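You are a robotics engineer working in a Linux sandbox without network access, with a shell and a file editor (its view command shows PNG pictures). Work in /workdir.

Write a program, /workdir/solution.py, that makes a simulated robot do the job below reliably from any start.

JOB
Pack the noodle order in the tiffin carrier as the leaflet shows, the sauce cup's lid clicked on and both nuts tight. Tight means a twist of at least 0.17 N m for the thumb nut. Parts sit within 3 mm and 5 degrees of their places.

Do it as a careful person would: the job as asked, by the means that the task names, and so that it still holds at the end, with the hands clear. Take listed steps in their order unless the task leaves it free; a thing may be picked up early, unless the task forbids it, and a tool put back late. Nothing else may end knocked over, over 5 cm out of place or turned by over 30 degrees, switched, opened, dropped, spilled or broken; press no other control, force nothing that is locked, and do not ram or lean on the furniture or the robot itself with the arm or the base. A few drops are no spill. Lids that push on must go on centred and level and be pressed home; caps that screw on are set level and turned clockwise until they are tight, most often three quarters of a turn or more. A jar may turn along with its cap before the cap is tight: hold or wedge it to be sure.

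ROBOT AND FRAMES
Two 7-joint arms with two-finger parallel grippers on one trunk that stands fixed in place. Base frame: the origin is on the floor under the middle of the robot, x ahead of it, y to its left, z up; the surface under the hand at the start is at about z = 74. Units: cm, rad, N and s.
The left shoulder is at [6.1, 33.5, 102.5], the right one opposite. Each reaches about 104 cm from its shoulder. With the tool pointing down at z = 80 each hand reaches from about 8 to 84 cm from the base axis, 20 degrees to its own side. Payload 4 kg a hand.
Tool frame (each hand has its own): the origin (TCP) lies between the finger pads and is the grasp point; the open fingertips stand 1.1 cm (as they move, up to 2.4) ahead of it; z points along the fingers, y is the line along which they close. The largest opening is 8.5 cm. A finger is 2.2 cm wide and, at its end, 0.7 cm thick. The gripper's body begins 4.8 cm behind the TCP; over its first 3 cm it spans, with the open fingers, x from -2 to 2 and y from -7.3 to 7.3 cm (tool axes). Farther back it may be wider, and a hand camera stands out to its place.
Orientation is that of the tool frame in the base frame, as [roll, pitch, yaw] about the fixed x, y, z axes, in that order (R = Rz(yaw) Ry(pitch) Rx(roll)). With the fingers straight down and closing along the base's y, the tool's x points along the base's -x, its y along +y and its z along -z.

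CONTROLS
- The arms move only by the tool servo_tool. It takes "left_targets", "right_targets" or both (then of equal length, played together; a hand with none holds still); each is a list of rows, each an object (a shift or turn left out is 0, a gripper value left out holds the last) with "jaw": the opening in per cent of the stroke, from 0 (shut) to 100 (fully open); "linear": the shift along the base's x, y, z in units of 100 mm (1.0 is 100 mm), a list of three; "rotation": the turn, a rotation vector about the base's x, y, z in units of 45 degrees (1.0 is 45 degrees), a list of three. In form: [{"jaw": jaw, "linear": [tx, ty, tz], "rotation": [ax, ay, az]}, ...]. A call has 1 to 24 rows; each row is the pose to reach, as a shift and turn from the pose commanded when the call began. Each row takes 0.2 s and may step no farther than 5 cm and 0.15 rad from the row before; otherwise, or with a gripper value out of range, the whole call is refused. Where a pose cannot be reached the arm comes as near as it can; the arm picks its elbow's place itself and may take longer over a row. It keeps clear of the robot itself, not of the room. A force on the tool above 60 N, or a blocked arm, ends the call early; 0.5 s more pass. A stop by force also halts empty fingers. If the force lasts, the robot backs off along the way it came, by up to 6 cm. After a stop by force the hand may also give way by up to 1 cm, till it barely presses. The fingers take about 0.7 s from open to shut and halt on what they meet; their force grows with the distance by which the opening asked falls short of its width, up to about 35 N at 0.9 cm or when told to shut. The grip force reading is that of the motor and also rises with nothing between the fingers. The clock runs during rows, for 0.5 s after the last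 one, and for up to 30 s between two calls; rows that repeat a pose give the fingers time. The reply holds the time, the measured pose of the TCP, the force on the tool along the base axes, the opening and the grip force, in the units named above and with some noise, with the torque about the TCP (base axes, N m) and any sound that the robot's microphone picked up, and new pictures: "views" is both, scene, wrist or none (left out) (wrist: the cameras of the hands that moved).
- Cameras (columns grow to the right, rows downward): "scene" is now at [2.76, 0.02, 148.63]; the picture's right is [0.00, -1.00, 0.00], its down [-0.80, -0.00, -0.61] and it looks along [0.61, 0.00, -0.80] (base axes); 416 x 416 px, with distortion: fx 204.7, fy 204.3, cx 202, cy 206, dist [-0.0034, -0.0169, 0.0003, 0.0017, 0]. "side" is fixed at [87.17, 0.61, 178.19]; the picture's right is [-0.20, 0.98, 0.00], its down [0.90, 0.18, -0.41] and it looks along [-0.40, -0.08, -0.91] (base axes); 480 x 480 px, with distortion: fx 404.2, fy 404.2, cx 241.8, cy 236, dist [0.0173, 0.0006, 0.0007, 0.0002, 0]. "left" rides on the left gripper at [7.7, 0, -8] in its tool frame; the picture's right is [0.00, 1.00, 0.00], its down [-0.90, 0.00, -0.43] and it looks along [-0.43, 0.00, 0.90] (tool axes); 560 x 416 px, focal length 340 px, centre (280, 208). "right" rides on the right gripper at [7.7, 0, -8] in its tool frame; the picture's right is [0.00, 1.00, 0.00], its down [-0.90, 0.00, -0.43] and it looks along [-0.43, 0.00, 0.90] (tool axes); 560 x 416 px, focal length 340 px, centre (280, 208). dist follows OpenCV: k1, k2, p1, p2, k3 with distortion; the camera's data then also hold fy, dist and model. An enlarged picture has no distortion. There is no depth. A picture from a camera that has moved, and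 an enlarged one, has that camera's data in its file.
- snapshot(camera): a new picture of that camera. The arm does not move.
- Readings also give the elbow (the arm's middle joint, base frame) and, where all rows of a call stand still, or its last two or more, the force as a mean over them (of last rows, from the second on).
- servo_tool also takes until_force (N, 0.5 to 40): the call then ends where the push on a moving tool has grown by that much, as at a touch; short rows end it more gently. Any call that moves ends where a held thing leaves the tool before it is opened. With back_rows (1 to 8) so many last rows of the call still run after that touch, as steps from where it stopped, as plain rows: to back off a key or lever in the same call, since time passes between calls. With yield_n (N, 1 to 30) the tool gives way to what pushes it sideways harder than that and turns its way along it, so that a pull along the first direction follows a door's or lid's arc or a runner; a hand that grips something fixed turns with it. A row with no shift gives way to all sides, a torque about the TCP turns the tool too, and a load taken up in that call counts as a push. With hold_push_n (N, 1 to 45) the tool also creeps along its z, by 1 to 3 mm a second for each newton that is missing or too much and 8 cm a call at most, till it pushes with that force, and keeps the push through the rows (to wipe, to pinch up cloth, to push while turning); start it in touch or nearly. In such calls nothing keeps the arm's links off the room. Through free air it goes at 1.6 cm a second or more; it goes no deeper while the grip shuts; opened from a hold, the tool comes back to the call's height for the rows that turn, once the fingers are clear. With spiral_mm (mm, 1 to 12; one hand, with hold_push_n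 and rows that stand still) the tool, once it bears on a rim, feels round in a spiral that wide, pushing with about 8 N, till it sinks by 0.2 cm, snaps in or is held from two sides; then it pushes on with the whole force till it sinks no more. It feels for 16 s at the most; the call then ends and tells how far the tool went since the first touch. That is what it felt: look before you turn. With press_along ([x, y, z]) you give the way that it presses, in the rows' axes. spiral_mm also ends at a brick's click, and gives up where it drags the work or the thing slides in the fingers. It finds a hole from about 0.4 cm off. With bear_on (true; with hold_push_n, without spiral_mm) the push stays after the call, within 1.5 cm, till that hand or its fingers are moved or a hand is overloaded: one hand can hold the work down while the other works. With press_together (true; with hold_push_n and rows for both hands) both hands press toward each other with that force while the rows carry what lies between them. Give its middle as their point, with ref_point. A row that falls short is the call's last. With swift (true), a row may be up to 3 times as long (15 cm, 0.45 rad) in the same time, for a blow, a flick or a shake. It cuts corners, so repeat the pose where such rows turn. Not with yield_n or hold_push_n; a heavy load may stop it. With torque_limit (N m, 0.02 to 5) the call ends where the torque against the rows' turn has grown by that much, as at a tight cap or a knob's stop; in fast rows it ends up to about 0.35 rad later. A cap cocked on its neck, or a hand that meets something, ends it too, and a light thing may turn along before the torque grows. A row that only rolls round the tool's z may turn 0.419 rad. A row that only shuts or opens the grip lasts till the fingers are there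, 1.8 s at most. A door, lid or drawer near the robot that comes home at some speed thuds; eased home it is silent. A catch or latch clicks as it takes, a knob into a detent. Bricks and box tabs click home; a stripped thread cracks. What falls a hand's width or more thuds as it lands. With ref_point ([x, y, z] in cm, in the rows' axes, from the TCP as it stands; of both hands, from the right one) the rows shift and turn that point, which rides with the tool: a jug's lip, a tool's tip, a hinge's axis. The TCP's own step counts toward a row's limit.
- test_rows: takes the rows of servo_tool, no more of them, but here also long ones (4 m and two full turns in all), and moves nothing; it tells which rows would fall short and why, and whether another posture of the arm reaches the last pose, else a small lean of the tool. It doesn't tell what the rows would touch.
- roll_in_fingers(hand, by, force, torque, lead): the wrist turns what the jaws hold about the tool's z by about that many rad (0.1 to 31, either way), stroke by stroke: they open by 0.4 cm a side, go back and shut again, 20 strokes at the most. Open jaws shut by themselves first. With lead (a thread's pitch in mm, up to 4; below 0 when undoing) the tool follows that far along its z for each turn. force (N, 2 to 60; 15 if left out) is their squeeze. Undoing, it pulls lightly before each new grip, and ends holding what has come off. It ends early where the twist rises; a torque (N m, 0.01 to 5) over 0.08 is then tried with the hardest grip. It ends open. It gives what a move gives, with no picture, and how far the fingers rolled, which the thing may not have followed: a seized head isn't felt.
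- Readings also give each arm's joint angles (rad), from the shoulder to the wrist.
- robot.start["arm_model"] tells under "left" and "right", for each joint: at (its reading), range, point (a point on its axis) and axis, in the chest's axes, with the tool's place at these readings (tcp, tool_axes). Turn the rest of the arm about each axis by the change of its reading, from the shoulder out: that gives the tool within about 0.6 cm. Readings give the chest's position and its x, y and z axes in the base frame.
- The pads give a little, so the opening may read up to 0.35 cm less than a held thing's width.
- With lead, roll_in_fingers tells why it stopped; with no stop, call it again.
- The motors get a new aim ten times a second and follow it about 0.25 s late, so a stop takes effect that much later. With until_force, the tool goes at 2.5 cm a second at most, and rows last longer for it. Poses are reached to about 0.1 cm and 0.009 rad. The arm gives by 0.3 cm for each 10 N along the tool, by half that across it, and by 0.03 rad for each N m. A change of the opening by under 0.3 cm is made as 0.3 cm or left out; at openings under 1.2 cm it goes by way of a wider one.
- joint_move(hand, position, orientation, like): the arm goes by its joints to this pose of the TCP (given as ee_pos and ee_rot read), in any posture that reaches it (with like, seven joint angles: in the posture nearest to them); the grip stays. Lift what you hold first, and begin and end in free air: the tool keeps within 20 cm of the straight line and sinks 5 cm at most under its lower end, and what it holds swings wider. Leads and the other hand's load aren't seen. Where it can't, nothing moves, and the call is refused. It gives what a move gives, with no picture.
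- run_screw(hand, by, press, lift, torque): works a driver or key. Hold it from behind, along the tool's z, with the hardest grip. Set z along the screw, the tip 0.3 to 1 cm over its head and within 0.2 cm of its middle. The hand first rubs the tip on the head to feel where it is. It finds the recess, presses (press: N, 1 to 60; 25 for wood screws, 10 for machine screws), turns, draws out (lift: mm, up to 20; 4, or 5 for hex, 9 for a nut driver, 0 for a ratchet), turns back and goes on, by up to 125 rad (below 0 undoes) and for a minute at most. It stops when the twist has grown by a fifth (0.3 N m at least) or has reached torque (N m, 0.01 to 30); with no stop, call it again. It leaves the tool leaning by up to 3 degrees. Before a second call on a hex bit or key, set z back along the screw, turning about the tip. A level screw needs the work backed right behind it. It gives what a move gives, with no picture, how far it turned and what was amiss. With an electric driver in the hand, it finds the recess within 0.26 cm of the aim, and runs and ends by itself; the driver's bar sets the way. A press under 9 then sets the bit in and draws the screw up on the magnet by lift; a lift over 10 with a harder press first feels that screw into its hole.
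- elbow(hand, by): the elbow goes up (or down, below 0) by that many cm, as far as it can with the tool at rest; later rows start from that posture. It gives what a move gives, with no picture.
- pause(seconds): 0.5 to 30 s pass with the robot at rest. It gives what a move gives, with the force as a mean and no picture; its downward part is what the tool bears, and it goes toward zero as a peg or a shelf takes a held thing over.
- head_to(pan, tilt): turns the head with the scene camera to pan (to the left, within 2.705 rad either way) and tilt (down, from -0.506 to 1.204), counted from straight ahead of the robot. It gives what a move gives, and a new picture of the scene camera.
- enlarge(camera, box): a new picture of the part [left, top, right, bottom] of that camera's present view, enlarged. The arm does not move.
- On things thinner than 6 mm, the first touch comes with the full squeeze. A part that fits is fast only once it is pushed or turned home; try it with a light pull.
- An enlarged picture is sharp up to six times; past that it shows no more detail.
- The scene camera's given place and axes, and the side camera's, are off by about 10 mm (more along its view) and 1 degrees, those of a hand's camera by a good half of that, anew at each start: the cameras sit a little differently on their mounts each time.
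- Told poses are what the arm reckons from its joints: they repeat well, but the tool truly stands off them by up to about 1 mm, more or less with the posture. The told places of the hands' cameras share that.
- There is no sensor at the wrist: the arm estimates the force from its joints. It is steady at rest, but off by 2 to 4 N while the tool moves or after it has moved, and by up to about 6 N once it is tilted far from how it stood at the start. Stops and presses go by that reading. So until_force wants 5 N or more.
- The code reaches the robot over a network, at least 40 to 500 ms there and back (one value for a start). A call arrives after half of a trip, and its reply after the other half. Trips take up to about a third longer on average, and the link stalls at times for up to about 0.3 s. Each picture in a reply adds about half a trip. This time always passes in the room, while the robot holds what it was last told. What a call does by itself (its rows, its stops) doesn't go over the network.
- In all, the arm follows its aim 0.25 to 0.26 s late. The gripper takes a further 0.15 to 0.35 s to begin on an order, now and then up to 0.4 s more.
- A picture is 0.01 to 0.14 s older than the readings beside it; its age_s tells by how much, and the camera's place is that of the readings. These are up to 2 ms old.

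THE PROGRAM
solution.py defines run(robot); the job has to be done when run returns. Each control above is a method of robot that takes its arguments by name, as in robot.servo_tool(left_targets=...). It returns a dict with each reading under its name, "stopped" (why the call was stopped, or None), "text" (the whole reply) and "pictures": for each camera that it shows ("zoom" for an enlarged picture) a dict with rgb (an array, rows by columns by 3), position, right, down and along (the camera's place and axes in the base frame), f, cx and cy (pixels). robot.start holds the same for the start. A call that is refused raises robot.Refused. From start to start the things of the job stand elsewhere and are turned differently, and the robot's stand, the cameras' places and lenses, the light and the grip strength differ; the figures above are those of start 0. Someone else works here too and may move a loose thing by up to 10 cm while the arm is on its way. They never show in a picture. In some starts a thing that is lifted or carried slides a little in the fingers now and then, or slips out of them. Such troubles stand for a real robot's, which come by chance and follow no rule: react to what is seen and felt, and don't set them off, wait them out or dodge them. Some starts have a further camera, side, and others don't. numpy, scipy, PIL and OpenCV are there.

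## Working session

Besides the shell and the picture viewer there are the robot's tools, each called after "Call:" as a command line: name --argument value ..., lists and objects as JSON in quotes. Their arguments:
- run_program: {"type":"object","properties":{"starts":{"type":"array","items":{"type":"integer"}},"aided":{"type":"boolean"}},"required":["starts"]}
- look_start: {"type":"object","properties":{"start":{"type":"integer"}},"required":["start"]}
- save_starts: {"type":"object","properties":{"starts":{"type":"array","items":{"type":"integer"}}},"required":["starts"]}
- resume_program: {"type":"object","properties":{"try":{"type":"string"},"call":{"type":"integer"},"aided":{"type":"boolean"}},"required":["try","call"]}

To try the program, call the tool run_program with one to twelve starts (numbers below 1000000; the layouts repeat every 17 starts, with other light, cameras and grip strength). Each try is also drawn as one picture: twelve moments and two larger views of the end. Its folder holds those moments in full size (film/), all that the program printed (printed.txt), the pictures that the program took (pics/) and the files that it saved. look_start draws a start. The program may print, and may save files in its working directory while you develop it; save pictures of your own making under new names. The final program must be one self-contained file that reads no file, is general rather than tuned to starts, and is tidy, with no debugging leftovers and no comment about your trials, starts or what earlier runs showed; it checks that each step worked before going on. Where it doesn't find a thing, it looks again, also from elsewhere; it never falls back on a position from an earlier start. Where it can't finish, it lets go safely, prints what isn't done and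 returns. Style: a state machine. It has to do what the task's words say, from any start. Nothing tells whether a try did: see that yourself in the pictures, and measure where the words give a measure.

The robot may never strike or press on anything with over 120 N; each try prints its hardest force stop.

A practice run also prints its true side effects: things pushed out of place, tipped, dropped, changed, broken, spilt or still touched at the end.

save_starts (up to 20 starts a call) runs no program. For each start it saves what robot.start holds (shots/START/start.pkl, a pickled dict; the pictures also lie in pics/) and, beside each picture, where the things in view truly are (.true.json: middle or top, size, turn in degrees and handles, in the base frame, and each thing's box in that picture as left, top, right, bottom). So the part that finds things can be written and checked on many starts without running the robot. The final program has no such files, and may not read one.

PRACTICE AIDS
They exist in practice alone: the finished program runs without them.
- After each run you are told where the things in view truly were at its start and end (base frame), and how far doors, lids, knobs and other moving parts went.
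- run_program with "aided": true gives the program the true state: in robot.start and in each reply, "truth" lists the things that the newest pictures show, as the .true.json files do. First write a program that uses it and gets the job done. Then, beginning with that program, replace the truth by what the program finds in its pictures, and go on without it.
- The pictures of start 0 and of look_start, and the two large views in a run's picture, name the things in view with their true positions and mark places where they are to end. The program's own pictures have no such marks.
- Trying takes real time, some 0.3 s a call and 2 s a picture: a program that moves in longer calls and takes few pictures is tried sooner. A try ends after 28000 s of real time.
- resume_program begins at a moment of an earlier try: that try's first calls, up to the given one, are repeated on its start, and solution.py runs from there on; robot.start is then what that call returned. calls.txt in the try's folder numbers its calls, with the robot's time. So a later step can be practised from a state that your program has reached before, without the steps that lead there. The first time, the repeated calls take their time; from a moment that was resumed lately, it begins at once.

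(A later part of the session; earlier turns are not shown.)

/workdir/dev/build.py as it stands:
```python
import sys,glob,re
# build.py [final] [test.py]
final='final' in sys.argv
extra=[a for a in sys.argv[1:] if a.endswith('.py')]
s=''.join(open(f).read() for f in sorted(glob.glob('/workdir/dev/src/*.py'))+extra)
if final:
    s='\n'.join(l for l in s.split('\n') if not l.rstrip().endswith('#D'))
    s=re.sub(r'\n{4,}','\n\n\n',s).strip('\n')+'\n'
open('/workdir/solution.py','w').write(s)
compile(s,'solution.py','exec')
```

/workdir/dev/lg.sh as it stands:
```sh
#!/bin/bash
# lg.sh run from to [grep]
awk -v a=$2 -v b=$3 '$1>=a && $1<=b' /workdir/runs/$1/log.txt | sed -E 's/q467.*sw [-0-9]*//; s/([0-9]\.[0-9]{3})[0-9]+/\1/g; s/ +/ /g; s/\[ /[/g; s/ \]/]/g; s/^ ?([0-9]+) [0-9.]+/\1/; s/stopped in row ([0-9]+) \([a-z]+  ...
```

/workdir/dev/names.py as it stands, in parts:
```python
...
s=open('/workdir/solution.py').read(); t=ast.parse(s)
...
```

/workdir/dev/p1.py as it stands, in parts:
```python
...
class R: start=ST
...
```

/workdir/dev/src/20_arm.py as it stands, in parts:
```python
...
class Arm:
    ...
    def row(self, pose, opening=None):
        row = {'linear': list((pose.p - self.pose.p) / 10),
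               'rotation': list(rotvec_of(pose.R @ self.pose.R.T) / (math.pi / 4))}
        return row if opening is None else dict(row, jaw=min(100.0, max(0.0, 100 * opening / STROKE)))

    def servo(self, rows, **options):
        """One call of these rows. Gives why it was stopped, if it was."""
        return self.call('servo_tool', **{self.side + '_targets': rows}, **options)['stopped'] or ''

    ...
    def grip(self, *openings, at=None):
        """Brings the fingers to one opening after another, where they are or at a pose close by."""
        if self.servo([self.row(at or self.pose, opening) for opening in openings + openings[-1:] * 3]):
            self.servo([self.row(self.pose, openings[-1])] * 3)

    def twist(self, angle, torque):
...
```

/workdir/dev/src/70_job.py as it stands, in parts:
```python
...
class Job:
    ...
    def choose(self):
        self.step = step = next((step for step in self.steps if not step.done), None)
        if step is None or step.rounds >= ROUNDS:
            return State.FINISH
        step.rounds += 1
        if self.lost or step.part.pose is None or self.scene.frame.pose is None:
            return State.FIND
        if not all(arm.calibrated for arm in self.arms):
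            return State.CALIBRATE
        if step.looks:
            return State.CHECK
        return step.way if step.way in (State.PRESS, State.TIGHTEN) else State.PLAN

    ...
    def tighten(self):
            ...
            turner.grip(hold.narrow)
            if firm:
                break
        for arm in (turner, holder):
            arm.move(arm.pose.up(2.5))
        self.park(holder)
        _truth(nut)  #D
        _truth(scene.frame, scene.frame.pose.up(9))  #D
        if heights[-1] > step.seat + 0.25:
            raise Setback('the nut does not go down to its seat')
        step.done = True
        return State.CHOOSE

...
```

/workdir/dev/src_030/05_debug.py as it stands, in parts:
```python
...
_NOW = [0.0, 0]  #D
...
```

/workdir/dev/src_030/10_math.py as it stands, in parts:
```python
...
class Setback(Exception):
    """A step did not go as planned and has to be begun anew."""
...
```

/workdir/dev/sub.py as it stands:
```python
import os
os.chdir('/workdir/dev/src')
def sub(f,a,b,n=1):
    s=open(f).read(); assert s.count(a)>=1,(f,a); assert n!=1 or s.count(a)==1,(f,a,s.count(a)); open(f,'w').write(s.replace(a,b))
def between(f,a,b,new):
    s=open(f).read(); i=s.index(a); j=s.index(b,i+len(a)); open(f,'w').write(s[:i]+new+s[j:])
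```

```bash
cd /workdir; cat dev/src/55_scene.py dev/src/50_find.py; sed -n 140,200p dev/src/40_parts.py; cat dev/p1.py | head -40
```

```text
# ---------------------------------------------------------------- the table

class Scene:
    """The things on the table, in the order in which they are best told apart."""

    LOW, HIGH = vec(28, -60), vec(97, 52)

    def __init__(self):
        self.lid, self.frame = Part('tiffin lid', LID), Part('frame', FRAME)
        self.tins = [Part(colour + ' tin', TIN) for colour in ('green', 'yellow', 'red')]
        self.leaflet, self.handle = Part('leaflet', LEAFLET), Part('handle', HANDLE)
        self.cup, self.cap = Part('sauce cup', CUP), Part('cup lid', CAP)
        self.nest, self.skewer = Part('noodle nest', NEST), Part('skewer', SKEWER)
        self.nuts = [Part('first nut', NUT), Part('second nut', NUT)]
        self.parts = [self.lid, *self.tins, self.frame, self.leaflet, self.handle, self.cup, self.cap,
                      self.nest, self.skewer, *self.nuts, Part('board', BOARD)]
        self.phantoms = []       # places where a close look has twice shown nothing
        self.covered = np.zeros((0, 2))      # where things have stood, so that there is table

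    def known(self, *without):
        return [part for part in self.parts if part.pose is not None and part not in without]

    def points(self, *without):
        return np.vstack([np.zeros((0, 3))] + [part.points() for part in self.known(*without)])

    def carrier(self):
        return [self.frame] + [part for part in self.parts if part.packed]

    def carrier_shape(self):
        """The frame as it looks with what is packed so far."""
        tins = [tin for tin in self.tins if tin.packed]
        if not tins:
            return FRAME
        height = BASE_TOP + TIN_PITCH * (len(tins) - 1)
        layers = [(partial(rod_outline, side=s, low=height + TIN_TOP, high=ROD_TOP - 0.2, count=12), (0, 0, 0))
                  for s in SIDES] + [(ear_outline, (0, 0, height))]
        if self.handle.packed:
            layers = [(handle_outline, (0, 0, HANDLE_SEAT))]
            layers += [(nut_outline, self.frame.pose.inv()(nut.pose.p)) for nut in self.nuts if nut.packed]
        layers.append((lid_rim_outline, (0, 0, LID_SEAT)) if self.lid.packed else (rim_outline, (0, 0, height)))

        def outline(eye):
            return np.vstack([shifted(layer(eye - place), *place) for layer, place in layers])
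        return Shape(outline, FRAME.hull, cue=shifted(TIN.cue, 0, 0, height), yaws=HALF_TURN)

    def carrier_hull(self):
        """The room that the packed parts fill, in the frame's axes."""
        hull = [puck(TIN_RADIUS, 0, BASE_TOP + TIN_PITCH * sum(tin.packed for tin in self.tins) + 0.4)]
        if self.handle.packed:
            hull += [block((-8, -1.2, HANDLE_SEAT), (8, 1.2, 20)), block((-3.3, -0.8, 20), (3.3, 0.8, 23))]
        return np.array(hull)

    def move_carrier(self, pose):
        """Notes where the frame stands now, and with it all that is packed."""
        old = self.frame.pose or pose
        change = upright(pose.p, old.yaw + wrap(pose.yaw - old.yaw, math.pi)) @ old.inv()
        for part in self.carrier():
            part.pose = change @ (part.pose or pose)

    def rod(self, sign):
        """Which end of the frame's x axis lies to the left (1) or the right (-1)."""
        return 1 if sign * self.frame.pose.R[1, 0] > 0 else -1

    def recognise(self, parts, views, low=LOW, high=HIGH):
        """Finds these loose parts in the views. Gives those that aren't there."""
        missing, loaded = [], self.tins[0].packed
        parts = sorted((part for part in self.parts if part in parts), key=lambda part: loaded and part is not self.frame)
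        for shape, group in itertools.groupby(parts, lambda part: part.shape):
            group = list(group)
            if loaded and shape is not FRAME:
                views = [view.cover(self.carrier_hull(), self.frame.pose) for view in views]
            others = self.known(*group, *(self.carrier() if shape is FRAME else ()))
            others += [phantom for phantom in self.phantoms if phantom.shape is shape]
            if shape is LEAFLET:
                poses = identify(shape, group, views, [], vec(70, -35), vec(110, 30))
            else:
                poses = identify(self.carrier_shape() if shape is FRAME else shape, group, views, others, low, high)
            for part, pose in zip(group, poses):
                if pose is None:
                    missing.append(part)
                elif shape is FRAME:
                    self.move_carrier(pose)
                else:
                    part.pose = pose
                    if shape is not LEAFLET:
                        self.covered = np.vstack([self.covered, part.points()[:, :2]])
        return missing

    def refine(self, views):
        """Sets the loose things where these views show them best."""
        for part in self.known():
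            shape = part.shape
            part.pose = search([(shape.outline, view) for view in views], part.pose, shape.slack,
                               (0.3, 0.25, 0.2, 0.15), part.pose, shape.patches, 120)[0]

    def rooms(self, part, poses):
        """How much room the part would have round it in each of these poses; none where the table may end."""
        taken = cKDTree(np.vstack([other.pose(other.shape.footprint)[:, :2] for other in self.known(part)]))
        sides, inset = ConvexHull(self.covered).equations, min(part.shape.radius, 5.5)
        return [float(taken.query(pose(part.shape.footprint)[:, :2])[0].min())
                if (sides @ vec(*pose.p[:2], 1)).max() < -inset else 0.0 for pose in poses]


# ---------------------------------------------------------------- finding things

CONVINCING = 0.3         # the least evidence on which a thing counts as seen


def worth_trying(shape, views, cells):
    """At which of these places on the table the views show the shape's ring, or the colour of its middle."""
    if shape.cue is not None:
        jobs = [(lambda eye: shape.cue, view) for view in views]
        score = evidence(jobs, upright((0, 0, 0)), np.c_[cells, 0 * cells], 0.4)
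        return score > max(0.15, 0.4 * score.max())
    spots, colour = shape.patches[0]
    likeness, shown = sum(view.likeness(colour, view.project(cells + spots.mean(0))[None])[:, 0] for view in views)
    return likeness > 0.3 * shown + 0.1


def candidates(shape, views, low, high, count):
    """The poses between two corners of the table in which the views bear the shape out best, with their evidence."""
    spacing = max(0.6, shape.radius / 12)
    xs, ys = (np.arange(a, b, spacing) for a, b in zip(low[:2], high[:2]))
    cells = np.array([(x, y, TABLE) for x in xs for y in ys])
    kept = np.ones(len(cells), bool) if shape is LEAFLET else worth_trying(shape, views, cells)
    if not kept.any():
        return []
    sketch = shape.outline(vec(0.1, 0.1, 60))
    sketch = sketch[::math.ceil(len(sketch) / 45)]
    jobs, steps = [(lambda eye: sketch, view) for view in views], np.c_[cells, 0 * cells][kept]
    scores = np.zeros((len(shape.yaws), len(cells)))
    scores[:, kept] = [evidence(jobs, upright((0, 0, 0), yaw), steps, 0.75 * spacing, patches=shape.patches)
                       for yaw in shape.yaws]
    score = scores.max(0).reshape(len(xs), len(ys))
    peaks = np.flatnonzero((score == cv2.dilate(score, np.ones((7, 7)))) & (score > max(0.02, 0.25 * score.max())))
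    found = []
    for peak in sorted(peaks, key=lambda k: -score.flat[k])[:count]:
        pose = upright(cells[peak], shape.yaws[scores[:, peak].argmax()])
        jobs = [(shape.outline, view) for view in views]
        found.append(search(jobs, pose, shape.slack, (0.4, 0.3, 0.25, 0.2), pose, shape.patches, 120))
    return sorted(found, key=lambda entry: -entry[1])


def wall_colour(pose, views):
    """The colour of the outer wall of a tin at this pose."""
    votes = {'green': 0.0, 'yellow': 0.0, 'red': 0.0}
    wall = np.vstack([ring((0, 0, z), 5.28, 36)[:, :3] for z in (1.5, 2.5, 3.5)])
    for view in views:
        facing = (unit(pose.inv()(view.camera.p) - wall)[:, :2] * wall[:, :2]).sum(1) / 5.28
        for colour in votes:
            likeness = view.likeness(colour, view.project(pose(wall))[None])[0, 0]
            votes[colour] += float(likeness @ np.maximum(facing - 0.15, 0))
    return max(votes, key=votes.get) if max(votes.values()) > 0.3 else 'unknown'


def overlap(one, other):
    """Whether two parts would stand in each other."""
    if BOARD in (one.shape, other.shape):
        return False
    return any(gap(a.shape.hull, a.pose, b.pose(b.shape.hull[:1, :3])) < 0 or gap(a.shape.hull, a.pose, b.points()) < -0.7
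               for a, b in ((one, other), (other, one)))


def identify(shape, parts, views, others, low, high):
    """For each of these parts of one shape the pose at which the views show it, clear of the others, or None."""
    found, poses = [], []
    for pose, score in candidates(shape, views, low, high, 4 + len(parts)):
        twin = Part('', shape, pose)
        clash = any(overlap(twin, part) for part in others + found)
        dbg('   candidate', parts[0].name, pose, '%.2f' % score, 'clash' * clash)  #D
        if score > CONVINCING and not clash:
            found.append(twin)
    for part in parts:
        matches = [twin for twin in found if shape is not TIN or wall_colour(twin.pose, views) in part.name]
        poses.append(matches[0].pose if matches else None)
        found = [twin for twin in found if twin not in matches[:1]]
    return poses

class Shape:
    """What is known beforehand of a kind of part.

    Its patches tell where it has which colour, the first of them in its middle; one without is spotted
    by a ring. Its slack tells how far it may lie off level, where it can lie on the board. A food has
    a blend of colours in which it stands out.
    """

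    def __init__(self, outline, hull, patches=(), cue=None, yaws=(0.0,), slack=(0, 0, 0), skin=None, blend=None):
        self.outline, self.hull, self.patches, self.cue, self.yaws = outline, np.array(hull), patches, cue, yaws
        self.round, self.blend = len(yaws) == 1, blend
        self.slack = vec(0.4, 0.4, *slack, 0 if self.round else 0.07)
        self.skin = skin_of(self.hull) if skin is None else skin
        self.footprint = np.unique(skin_of(self.hull).round(1) * vec(1, 1, 0), axis=0)
        self.radius = float(np.linalg.norm(self.skin[:, :2], axis=1).max())
        self.height = float(self.skin[:, 2].max())


HALF_TURN = np.arange(20) * math.pi / 20
FRAME = Shape(frame_outline, [puck(5.58, 0, BASE_TOP), block((-8.1, -1.3, 0), (8.1, 1.3, 0.8))]
              + [puck(0.3, 0, ROD_TOP, s * ROD_X) for s in SIDES], cue=ring((0, 0, 0.6), 5.58, 24), yaws=HALF_TURN)
TIN = Shape(tin_outline, [puck(TIN_RADIUS, 0, TIN_TOP), block((-7.9, -1.1, 3.9), (7.9, 1.1, EAR_TOP))],
            cue=ring((0, 0, 5.05), 5.28, 24), yaws=HALF_TURN,
            skin=np.vstack([ring((0, 0, z), r, 40)[:, :3] for r, z in ((5.13, 5.1), (5.43, 5.1), (5.3, 3), (5.3, 1))]
                           + [tab(s, 5.4, 7.9, 1.1, EAR_TOP, 0, 3, -UP)[:, :3] for s in SIDES]))
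SKEWER = Shape(skewer_outline, [block((-3.7, -1.3, 0), (3.7, 1.3, 2.6)), block((-4.6, -0.2, 1.1), (4.6, 0.2, 1.5))],
               [(np.vstack([disc(0.7, BALL_RADIUS, k * BALL_PITCH) for k in (-1, 0, 1)]), 'meat')],
               yaws=HALF_TURN, slack=(0.4, 0, 0.15), blend=(2, -2, 0))
NEST = Shape(nest_outline, [puck(2.65, 0, NEST_TOP)], [(disc(1.7, 2.0), 'noodle')], slack=(0.4, 0, 0),
             blend=(0.5, 0.5, -1))
CUP = Shape(cup_outline, [puck(2.46, 0, CUP_TOP)], [(disc(1.2, 2.2), 'sauce')])
CAP = Shape(cap_outline, [puck(2.75, 0, CAP_TOP)], [(disc(1.9, 0.8), 'orange')])
LID = Shape(lid_outline, [puck(5.43, 0, 0.9), puck(1.0, 0, 2.4)],
            [(disc(0.45, 1.9), 'black'), (ring((0, 0, 0.8), 4.2, 12)[:, :3], 'cream')])
HANDLE = Shape(handle_outline, [block((-8, -1.2, 1.8), (8, 1.2, BAR_TOP)), block((-4.6, -1.2, 0), (4.6, 1.2, 1.8)),
                                block((-3.3, -0.8, BAR_TOP), (3.3, 0.8, 7.0))],
               [(line((-2, 0, GRIP_AXIS), (2, 0, GRIP_AXIS), 8)[:, :3], 'wood')], yaws=HALF_TURN)
NUT = Shape(nut_outline, [puck(1.2, 0, NUT_TOP)], [(disc(0.7, 0.8), 'black')])
BOARD = Shape(board_outline, [block((-10, -4.25, 0), (10, 4.25, 0.5))],
              [(np.vstack([disc(3, BOARD_TOP, x) for x in (-6, 0, 6)]), 'white')], yaws=HALF_TURN)
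LEAFLET = Shape(leaflet_outline, [block((-9.65, -21, 0), (25, 21, 26.5))],
                [(np.array([leaflet_face(a, up) for a in np.linspace(-0.95, 0.95, 10) for up in (0.03, 0.2)]), 'paper')],
                yaws=np.arange(-7, 8) * rad(4), skin=leaflet_skin())


class Part:
    """A thing on the table and where it was last seen."""

    def __init__(self, name, shape, pose=None):
        self.name, self.shape, self.pose = name, shape, pose
        self.packed = False

    def points(self):
        return self.pose(self.shape.skin)
# planner dry run on the true layouts
from data import *
import time,lab
L=pickle.load(open('layouts.pkl','rb'));ST=pickle.load(open('/workdir/shots/0/start.pkl','rb'))
LEAF={2:upright((97.6,-4.5,74),-.04)}
class R: start=ST
TN={'frame':'tiffin frame','handle':'carrying handle','sauce cup':'chilli sauce cup','skewer':'meatball skewer','first nut':'thumb nut','second nut':'thumb nut 2','board':'serving board'}
def setup(l):
    J=Job(R);S=J.scene;T=L[l]
    for p in S.parts:
        if p is S.leaflet: p.pose=LEAF.get(l) or upright([*T['leaflet']['centre'][:2],74],rad(T['leaflet']['yaw']+90));continue
        t=T[TN.get(p.name,p.name)];p.pose=upright([*t['centre'][:2],max(74,t['centre'][2]-p.shape.height/2) if p.shape in(SKEWER,NEST) else 74],rad(t['yaw']))
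        S.covered=np.vstack([S.covered,p.points()[:,:2]])
    for A in J.arms:
        A.rows=0
        def follow(rows,jaw=None,A=A):
            A.rows+=len(rows);y=A.wound_yaw(rows[-1]);A.pose=rows[-1];A.joints=list(A.joints);A.joints[6]=(bearing(A.wrist_of(A.pose))+math.pi-y)*A.sign
            if jaw is not None: A.opening=jaw
        A.follow=follow;A.raise_elbow=lambda:None
    J.start();return J
def dry(J,out):
    S=J.scene
    for st in J.steps:
        J.step=st
        if st.way in(State.PRESS,State.TIGHTEN): continue
        for k in range(4):
            t0=time.time();nx=J.plan_step()
            if st.done: break
            if nx is State.SURVEY: out.append('NOWAY '+st.part.name);return
            P=J.plan;A=P.arm;lean=math.degrees(math.pi-P.grip.pose.tilt)
            out.append('%s:%s%s%s%s'%(st.part.name.split()[0][:4],A.side[0],'%.0f'%lean if lean>1 else '','n' if P.opening==P.hold.narrow else '','' if P.packs else '>(%.0f,%.0f,%.0f)'%(*P.target.p[:2],math.degrees(P.target.yaw)%180))+('[%.0fs]'%(time.time()-t0) if time.time()-t0>2.5 else ''))
            if P.packs: J.look_down(5 if st.part is S.handle else 0)
            J.go(A,P.start@P.grip.pose.up(hover_height(P.part.shape,P.grip,P.opening)),P.opening)
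            A.move((P.start@P.grip.pose).up(2));A.opening=P.hold.width;J.held=P.grip.pose.inv()
            if P.packs: J.go(A,P.target.at_height(ENTRY)@P.grip.pose)
            else: J.go(A,P.target.up(2)@P.grip.pose,floor=TABLE+8 if P.part is S.frame else ENTRY)
            A.move(P.target@P.grip.pose);J.held=None;A.opening=P.hold.narrow;P.part.pose=P.target.up(-st.drop*P.packs)
            A.move(A.pose.up(hover_height(P.part.shape,P.grip,P.hold.narrow)))
            if P.packs: P.part.packed=True;J.look_down();break
if __name__=='__main__':
```

```bash
cd /workdir; grep -l "left the tool" runs/02[789]*/log.txt runs/030*/log.txt | while read f; do r=$(basename $(dirname $f)); grep "left the tool" $f | awk '{print $1}' | while read c; do echo "-- $r $(awk -v c=$c '$1<=c && $3=="=="' $f | tail -1 | cut -c14-50)"; dev/lg.sh $r $((c-1)) $c 'yaw.*op' | cut -c1-150; done; done | head -120
```

```text
-- 028_start0 = RECOVER tiffin lid wall 660
255 r [46.77 -26.62 79.58] yaw -179.7 F [-1.4 -0.1 -1.] op 2.09 34.6 
256 r [46.72 -26.64 92.72] yaw -179.7 F [-3. 0.8 -0.5] op 0.0 27.7 S4 the held thing left the tool; the commanded pose is now the measured one
-- 028_start13 = RECOVER noodle nest wall 362
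156 r [42.78 -12.95 77.32] yaw 90.2 F [-0.5 0.6 -0.7] op 7.44 0.1 
157 r [42.8 -12.94 77.43] yaw 90.1 F [-0.42 0.47 -0.3] op 5.33 1.7 S5 the held thing left the tool; the commanded pose is now the measured one
-- 028_start16 = RECOVER noodle nest wall 453
170 l [53.83 -5.24 78.02] yaw 75.0 F [1.3 -0.6 1.3] op 7.46 0.2 
171 l [53.8 -5.24 77.95] yaw 75.0 F [1.21 -0.21 1.95] op 5.0 1.7 S5 the held thing left the tool; the commanded pose is now the measured one
-- 028_start16 = RECOVER noodle nest wall 483
182 l [53.86 -5.06 77.65] yaw 74.8 F [1.8 -1.5 2.4] op 7.46 0.1 
183 l [53.84 -5.06 77.68] yaw 74.8 F [1.59 -1.08 2.63] op 4.87 0.1 S5 the held thing left the tool; the commanded pose is now the measured one
-- 028_start16 = RECOVER noodle nest wall 662
247 l [53.69 -5.23 77.73] yaw 164.6 F [0.4 -0.1 0.9] op 7.46 0.2 
248 l [53.68 -5.22 77.77] yaw 164.7 F [0.31 -0.01 1.81] op 5.39 1.7 S5 the held thing left the tool; the commanded pose is now the measured one
-- 028_start5 = RECOVER handle wall 608
266 l [56.92 39.91 82.76] yaw 134.5 F [-0.9 -0.6 -2.2] op 1.56 26.0 
267 l [58.89 23.26 101.34] yaw -177.1 F [-1.2 1.3 0.] op 0.0 19.0 heard: thud, thud | S12 the held thing left the tool; the commanded pose is now the 
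-- 028_start9 = RECOVER skewer wall 292
117 l [59.78 1.6 79.33] yaw 126.6 F [-0.7 2.6 0.6] op 3.55 0.1 
118 l [59.78 1.6 79.35] yaw 126.6 F [-0.6 2.27 0.75] op 2.49 0.9 S5 the held thing left the tool; the commanded pose is now the measured one
-- 030_start34 = RECOVER second nut wall 1752
470 r [58.97 -3.81 94.81] yaw -47.6 F [0. -1.5 3.3] op 1.96 42.8 S5 TQ
471 r [58.92 -3.38 94.8] yaw -65.6 F [2. 0.8 1.5] op 0.0 34.3 S5 the held thing left the tool; the commanded pose is now the measured one
-- 030_start38 = RECOVER red tin wall 401
173 l [59.79 19.64 80.52] yaw -98.6 F [-1.1 0.5 -0.1] op 0.49 21.5 
174 l [55.39 6.98 99.14] yaw -92.7 F [-1.5 -0.3 2.] op 0.0 19.4 heard: thud | S9 the held thing left the tool; the commanded pose is now the measured 
-- 030_start40 = RECOVER second nut wall 593
302 r [71.06 -33.01 78.76] yaw -165.0 F [0. 2.3 -1.3] op 2.39 22.2 
303 r [57.7 -11.21 97.37] yaw 103.9 F [1.8 0.4 0.9] op 0.0 17.7 heard: thud | S18 the held thing left the tool; the commanded pose is now the measured
-- 030_start47 = TAKE noodle nest wall 239
131 r [41.21 -13. 77.78] yaw 179.9 F [-0.1 0.9 0.3] op 7.4 0.0 
132 r [41.23 -12.99 77.88] yaw 179.9 F [-0.27 0.83 0.89] op 4.97 23.7 S7 the held thing left the tool; the commanded pose is now the measured one
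-- 030_start47 = TAKE noodle nest wall 239
132 r [41.23 -12.99 77.88] yaw 179.9 F [-0.27 0.83 0.89] op 4.97 23.7 S7 the held thing left the tool; the commanded pose is now the measured one
133 r [41.23 -13.01 77.91] yaw 179.9 F [-0.51 0.02 -0.33] op 5.16 1.9 S2 the held thing left the tool; the commanded pose is now the measured one
-- 030_start50 = TAKE skewer wall 197
97 l [43.75 -1.63 77.47] yaw 119.1 F [1.1 0.3 1.3] op 4.88 0.1 
98 l [43.75 -1.63 77.48] yaw 119.1 F [1.05 0.29 1.31] op 3.46 0.1 S7 the held thing left the tool; the commanded pose is now the measured one
-- 030_start7 = TAKE skewer wall 215
119 r [40.45 -0.3 77.95] yaw -173.7 F [0.6 -0.9 1.3] op 4.91 0.1 
120 r [40.44 -0.29 78.] yaw -173.7 F [0.55 -0.91 1.29] op 2.65 2.4 S7 the held thing left the tool; the commanded pose is now the measured one
```

```bash
cd /workdir; for s in 7 34 38 40 47 50; do echo == $s; grep -A3 -B1 "ERROR \(sauce cup\|cup lid\|skewer\|noodle\)" runs/030_start$s/log.txt | grep "ERROR\|TRUTH" | sed -E 's/^ *([0-9]+) +[0-9.]+ +/\1 /; s/ tilt [0-9.]+//g; s/ [0-9]+ \[[0-9., ]*\]$//' | awk '/ERROR/{printf "%s | ", $0; next} {printf "%s %s | ", "T", substr($0, index($0,"["))} NR%3==0{print ""}' | sed -E 's/ERROR //' | cut -c1-200; done
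```

```text
== 7
T [58.6, -1.6, 76.8] -93.0 | 148 skewer <0.03 -0.05 0.00 yaw -0.3> base <58.65 -1.76 74.84 yaw 87.4> | T [58.5, -1.7, 77.4] -92.0 | 
T [58.5, -1.6, 81.7] -71.0 | 190 noodle nest <-0.04 0.05 -0.00 yaw -0.0> base <58.57 -1.71 79.65 yaw 86.7> | T [58.5, -1.6, 82.2] -93.0 | 
T [58.6, -1.6, 86.5] 123.0 | 238 sauce cup <-0.12 -0.04 0.01 yaw 0.0> base <58.54 -1.74 84.42 yaw 87.1> | T [58.5, -1.7, 87.0] 87.0 | 
T [58.6, -1.6, 87.8] -164.0 | 256 cup lid <-0.04 0.00 0.01 yaw -0.0> base <58.63 -1.68 85.14 yaw -152.4> | T [58.6, -1.6, 86.5] 123.0 | 
T [58.7, -1.6, 87.8] -164.0 | 262 cup lid <-0.14 -0.02 0.07 yaw 0.0> base <58.54 -1.75 84.42 yaw 87.1> | T [58.5, -1.7, 87.0] 87.0 | 
== 34
T [58.1, 3.5, 76.8] 102.0 | 132 skewer <-0.02 -0.07 0.00 yaw 0.4> base <57.99 3.31 74.78 yaw -78.2> | T [58.0, 3.4, 77.4] -78.0 | 
T [58.0, 3.5, 81.7] -26.0 | 176 noodle nest <0.02 -0.08 0.00 yaw -0.0> base <58.07 3.41 79.70 yaw 101.6> | T [58.0, 3.4, 82.2] 102.0 | 
T [58.1, 3.2, 86.5] -51.0 | 223 sauce cup <-0.03 0.04 -0.01 yaw -0.0> base <58.07 3.29 84.44 yaw 101.6> | T [58.1, 3.3, 87.0] 102.0 | 
T [58.2, 3.3, 87.8] -85.0 | 241 cup lid <-0.03 -0.06 0.00 yaw -0.0> base <58.09 3.26 85.12 yaw 161.9> | T [58.1, 3.3, 86.5] -51.0 | 
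T [58.2, 3.3, 87.7] -85.0 | 247 cup lid <-0.10 -0.08 -0.03 yaw -0.0> base <58.06 3.30 84.44 yaw 101.7> | T [58.1, 3.3, 87.0] 102.0 | 
== 38
T [57.7, -1.2, 76.8] -91.0 | 117 skewer <-0.09 -0.01 0.00 yaw -1.4> base <57.79 -1.24 74.87 yaw 90.3> | T [57.8, -1.3, 77.4] -90.0 | 
T [57.7, -1.2, 81.7] -65.0 | 162 noodle nest <0.00 -0.04 0.00 yaw 0.0> base <57.79 -1.22 79.68 yaw 90.2> | T [57.8, -1.1, 82.2] 90.0 | 
T [57.8, -1.2, 86.5] -154.0 | 227 sauce cup <-0.03 -0.09 -0.03 yaw -0.0> base <57.73 -1.34 84.39 yaw 89.7> | T [57.8, -1.3, 87.0] 90.0 | 
T [57.8, -1.2, 87.8] -132.0 | 245 cup lid <-0.01 0.01 0.00 yaw -0.0> base <57.81 -1.29 85.10 yaw 150.8> | T [57.8, -1.2, 86.5] -155.0 | 
T [57.9, -1.2, 87.7] -132.0 | 253 cup lid <-0.17 -0.05 0.01 yaw -0.0> base <57.79 -1.35 84.39 yaw 90.0> | T [57.8, -1.3, 87.0] 90.0 | 
T [57.8, -1.4, 87.7] -132.0 | 263 cup lid <0.02 0.07 -0.00 yaw -0.0> base <57.77 -1.34 84.39 yaw 90.0> | T [57.8, -1.3, 87.0] 90.0 | 
== 40
T [59.3, -2.6, 76.8] -120.0 | 91 skewer <-0.11 0.03 0.00 yaw -0.9> base <59.19 -2.55 74.81 yaw 61.0> | T [59.2, -2.6, 77.4] -119.0 | 
T [59.1, -2.6, 81.7] 173.0 | 135 noodle nest <-0.01 0.09 0.00 yaw -0.0> base <59.05 -2.46 79.62 yaw 60.9> | T [59.1, -2.6, 82.2] -119.0 | 
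T [59.1, -2.7, 86.5] 102.0 | 181 sauce cup <0.01 0.01 -0.02 yaw 0.0> base <59.02 -2.58 84.40 yaw 61.0> | T [59.1, -2.7, 87.0] 61.0 | 
T [59.1, -2.7, 87.8] -155.0 | 199 cup lid <-0.05 -0.01 0.01 yaw -0.0> base <59.05 -2.55 85.11 yaw -178.6> | T [59.1, -2.7, 86.5] 102.0 | 
T [59.1, -2.7, 87.8] -155.0 | 205 cup lid <0.01 0.01 0.06 yaw 0.0> base <59.06 -2.55 84.40 yaw 61.0> | T [59.1, -2.7, 87.0] 61.0 | 
== 47
T [58.0, -5.8, 76.8] -92.0 | 99 skewer <0.01 0.03 0.00 yaw 0.1> base <58.06 -5.77 74.90 yaw 87.5> | T [58.0, -5.8, 77.4] -93.0 | 
T [57.9, -5.9, 81.7] 172.0 | 160 noodle nest <-0.11 0.19 -0.00 yaw -0.0> base <57.99 -5.64 79.64 yaw 86.6> | T [58.0, -5.7, 82.2] -93.0 | 
T [57.8, -5.5, 81.7] 173.0 | 170 noodle nest <0.12 -0.09 0.00 yaw -0.0> base <58.01 -5.62 79.64 yaw 86.6> | T [58.0, -5.7, 82.2] -93.0 | 
T [58.0, -5.9, 86.5] -68.0 | 215 sauce cup <-0.06 0.08 -0.00 yaw -0.0> base <57.98 -5.83 84.47 yaw 87.3> | T [57.9, -5.9, 87.0] -93.0 | 
T [58.0, -5.9, 87.8] -21.0 | 233 cup lid <-0.03 0.01 0.04 yaw 0.0> base <58.04 -5.84 85.13 yaw -153.1> | T [58.0, -5.9, 86.5] -68.0 | 
T [58.1, -5.9, 87.8] -21.0 | 239 cup lid <-0.07 -0.05 0.07 yaw 0.0> base <57.99 -5.83 84.47 yaw 87.1> | T [57.9, -5.8, 87.0] -93.0 | 
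== 50
T [62.8, 5.7, 76.7] -92.0 | 109 skewer <0.08 0.22 0.00 yaw -1.0> base <63.05 5.63 74.90 yaw 88.8> | T [63.0, 5.6, 77.4] -91.0 | 
T [62.9, 5.7, 76.7] -92.0 | 120 skewer <0.10 0.02 -0.00 yaw -1.0> base <63.07 5.64 74.90 yaw 88.9> | T [63.0, 5.6, 77.4] -91.0 | 
T [62.9, 5.7, 81.7] 173.0 | 164 noodle nest <-0.09 -0.03 0.00 yaw -0.0> base <62.95 5.80 79.66 yaw 89.0> | T [63.0, 5.8, 82.2] 89.0 | 
T [63.0, 5.6, 86.5] 100.0 | 224 sauce cup <-0.05 0.07 0.03 yaw 0.0> base <62.85 5.71 84.44 yaw 88.8> | T [62.9, 5.7, 87.0] 89.0 | 
T [63.0, 5.6, 87.8] -87.0 | 255 cup lid <0.01 0.05 0.05 yaw 0.0> base <62.98 5.65 85.16 yaw -151.1> | T [63.0, 5.6, 86.5] 100.0 | 
T [63.0, 5.5, 87.8] -87.0 | 261 cup lid <-0.11 0.01 0.04 yaw 0.0> base <62.89 5.70 84.44 yaw 88.8> | T [62.9, 5.7, 87.0] 89.0 | 
```

```bash
cd /workdir/dev/src; cat > /tmp/e2.py <<'E'
from sub import *
f='20_arm.py'
sub(f,'''        if self.servo([self.row(at or self.pose, opening) for opening in openings + openings[-1:] * 3]):
            self.servo([self.row(self.pose, openings[-1])] * 3)
''','''        for _ in range(2):
            if not self.servo([self.row(at or self.pose, opening) for opening in openings + openings[-1:] * 3]):
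                break
''')
f='70_job.py'
sub(f,"step.seat + 0.25:\n            raise Setback('the nut does not go down","step.seat + 0.35:\n            raise Setback('the nut does not go down")
sub(f,"        self.step = step = next((step","        _dump(self)  #D\n        self.step = step = next((step")
open('05_debug.py','a').write('''def _dump(J):  #D
    P = lambda q: q and (q.p.tolist(), q.R.tolist())  #D
    with open('states.pkl', 'ab') as f:  #D
        pickle.dump(dict(call=_NOW[1], time=_NOW[0], parts=[(P(p.pose), p.packed) for p in J.scene.parts], done=[s.done for s in J.steps],  #D
                         mounts=[P(a.mount) for a in J.arms], covered=J.scene.covered[ConvexHull(J.scene.covered).vertices].tolist() if len(J.scene.covered) else []), f)  #D
''')
E
../py /tmp/e2.py; cd /workdir; python3 dev/build.py final; dev/py dev/names.py; python3 dev/build.py; cd dev; ./py p1.py 1 2>&1 | tail -3
```

```text
1 gree:l skew:r yell:r nood:r red:l sauc:r cup:r tiff:r hand:l20 firs:r seco:r rows [300, 557]
python3.13: can't open file '/workdir/dev/dev/names.py': [Errno 2] No such file or directory
```

```bash
cd /workdir; python3 dev/build.py final; python3 dev/names.py; python3 dev/build.py
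```

```text
undefined set()
attrs? ['Enum', 'Refused', 'T', 'append', 'argmax', 'as_euler', 'as_matrix', 'as_rotvec', 'astype', 'default_rng', 'equations', 'flat', 'index', 'join', 'mean', 'normal', 'query', 'remove', 'reshape', 'solve', 'transpose', 'value']
unused ['__matmul__', '__call__', 'THREAD_PITCH']
long []
```

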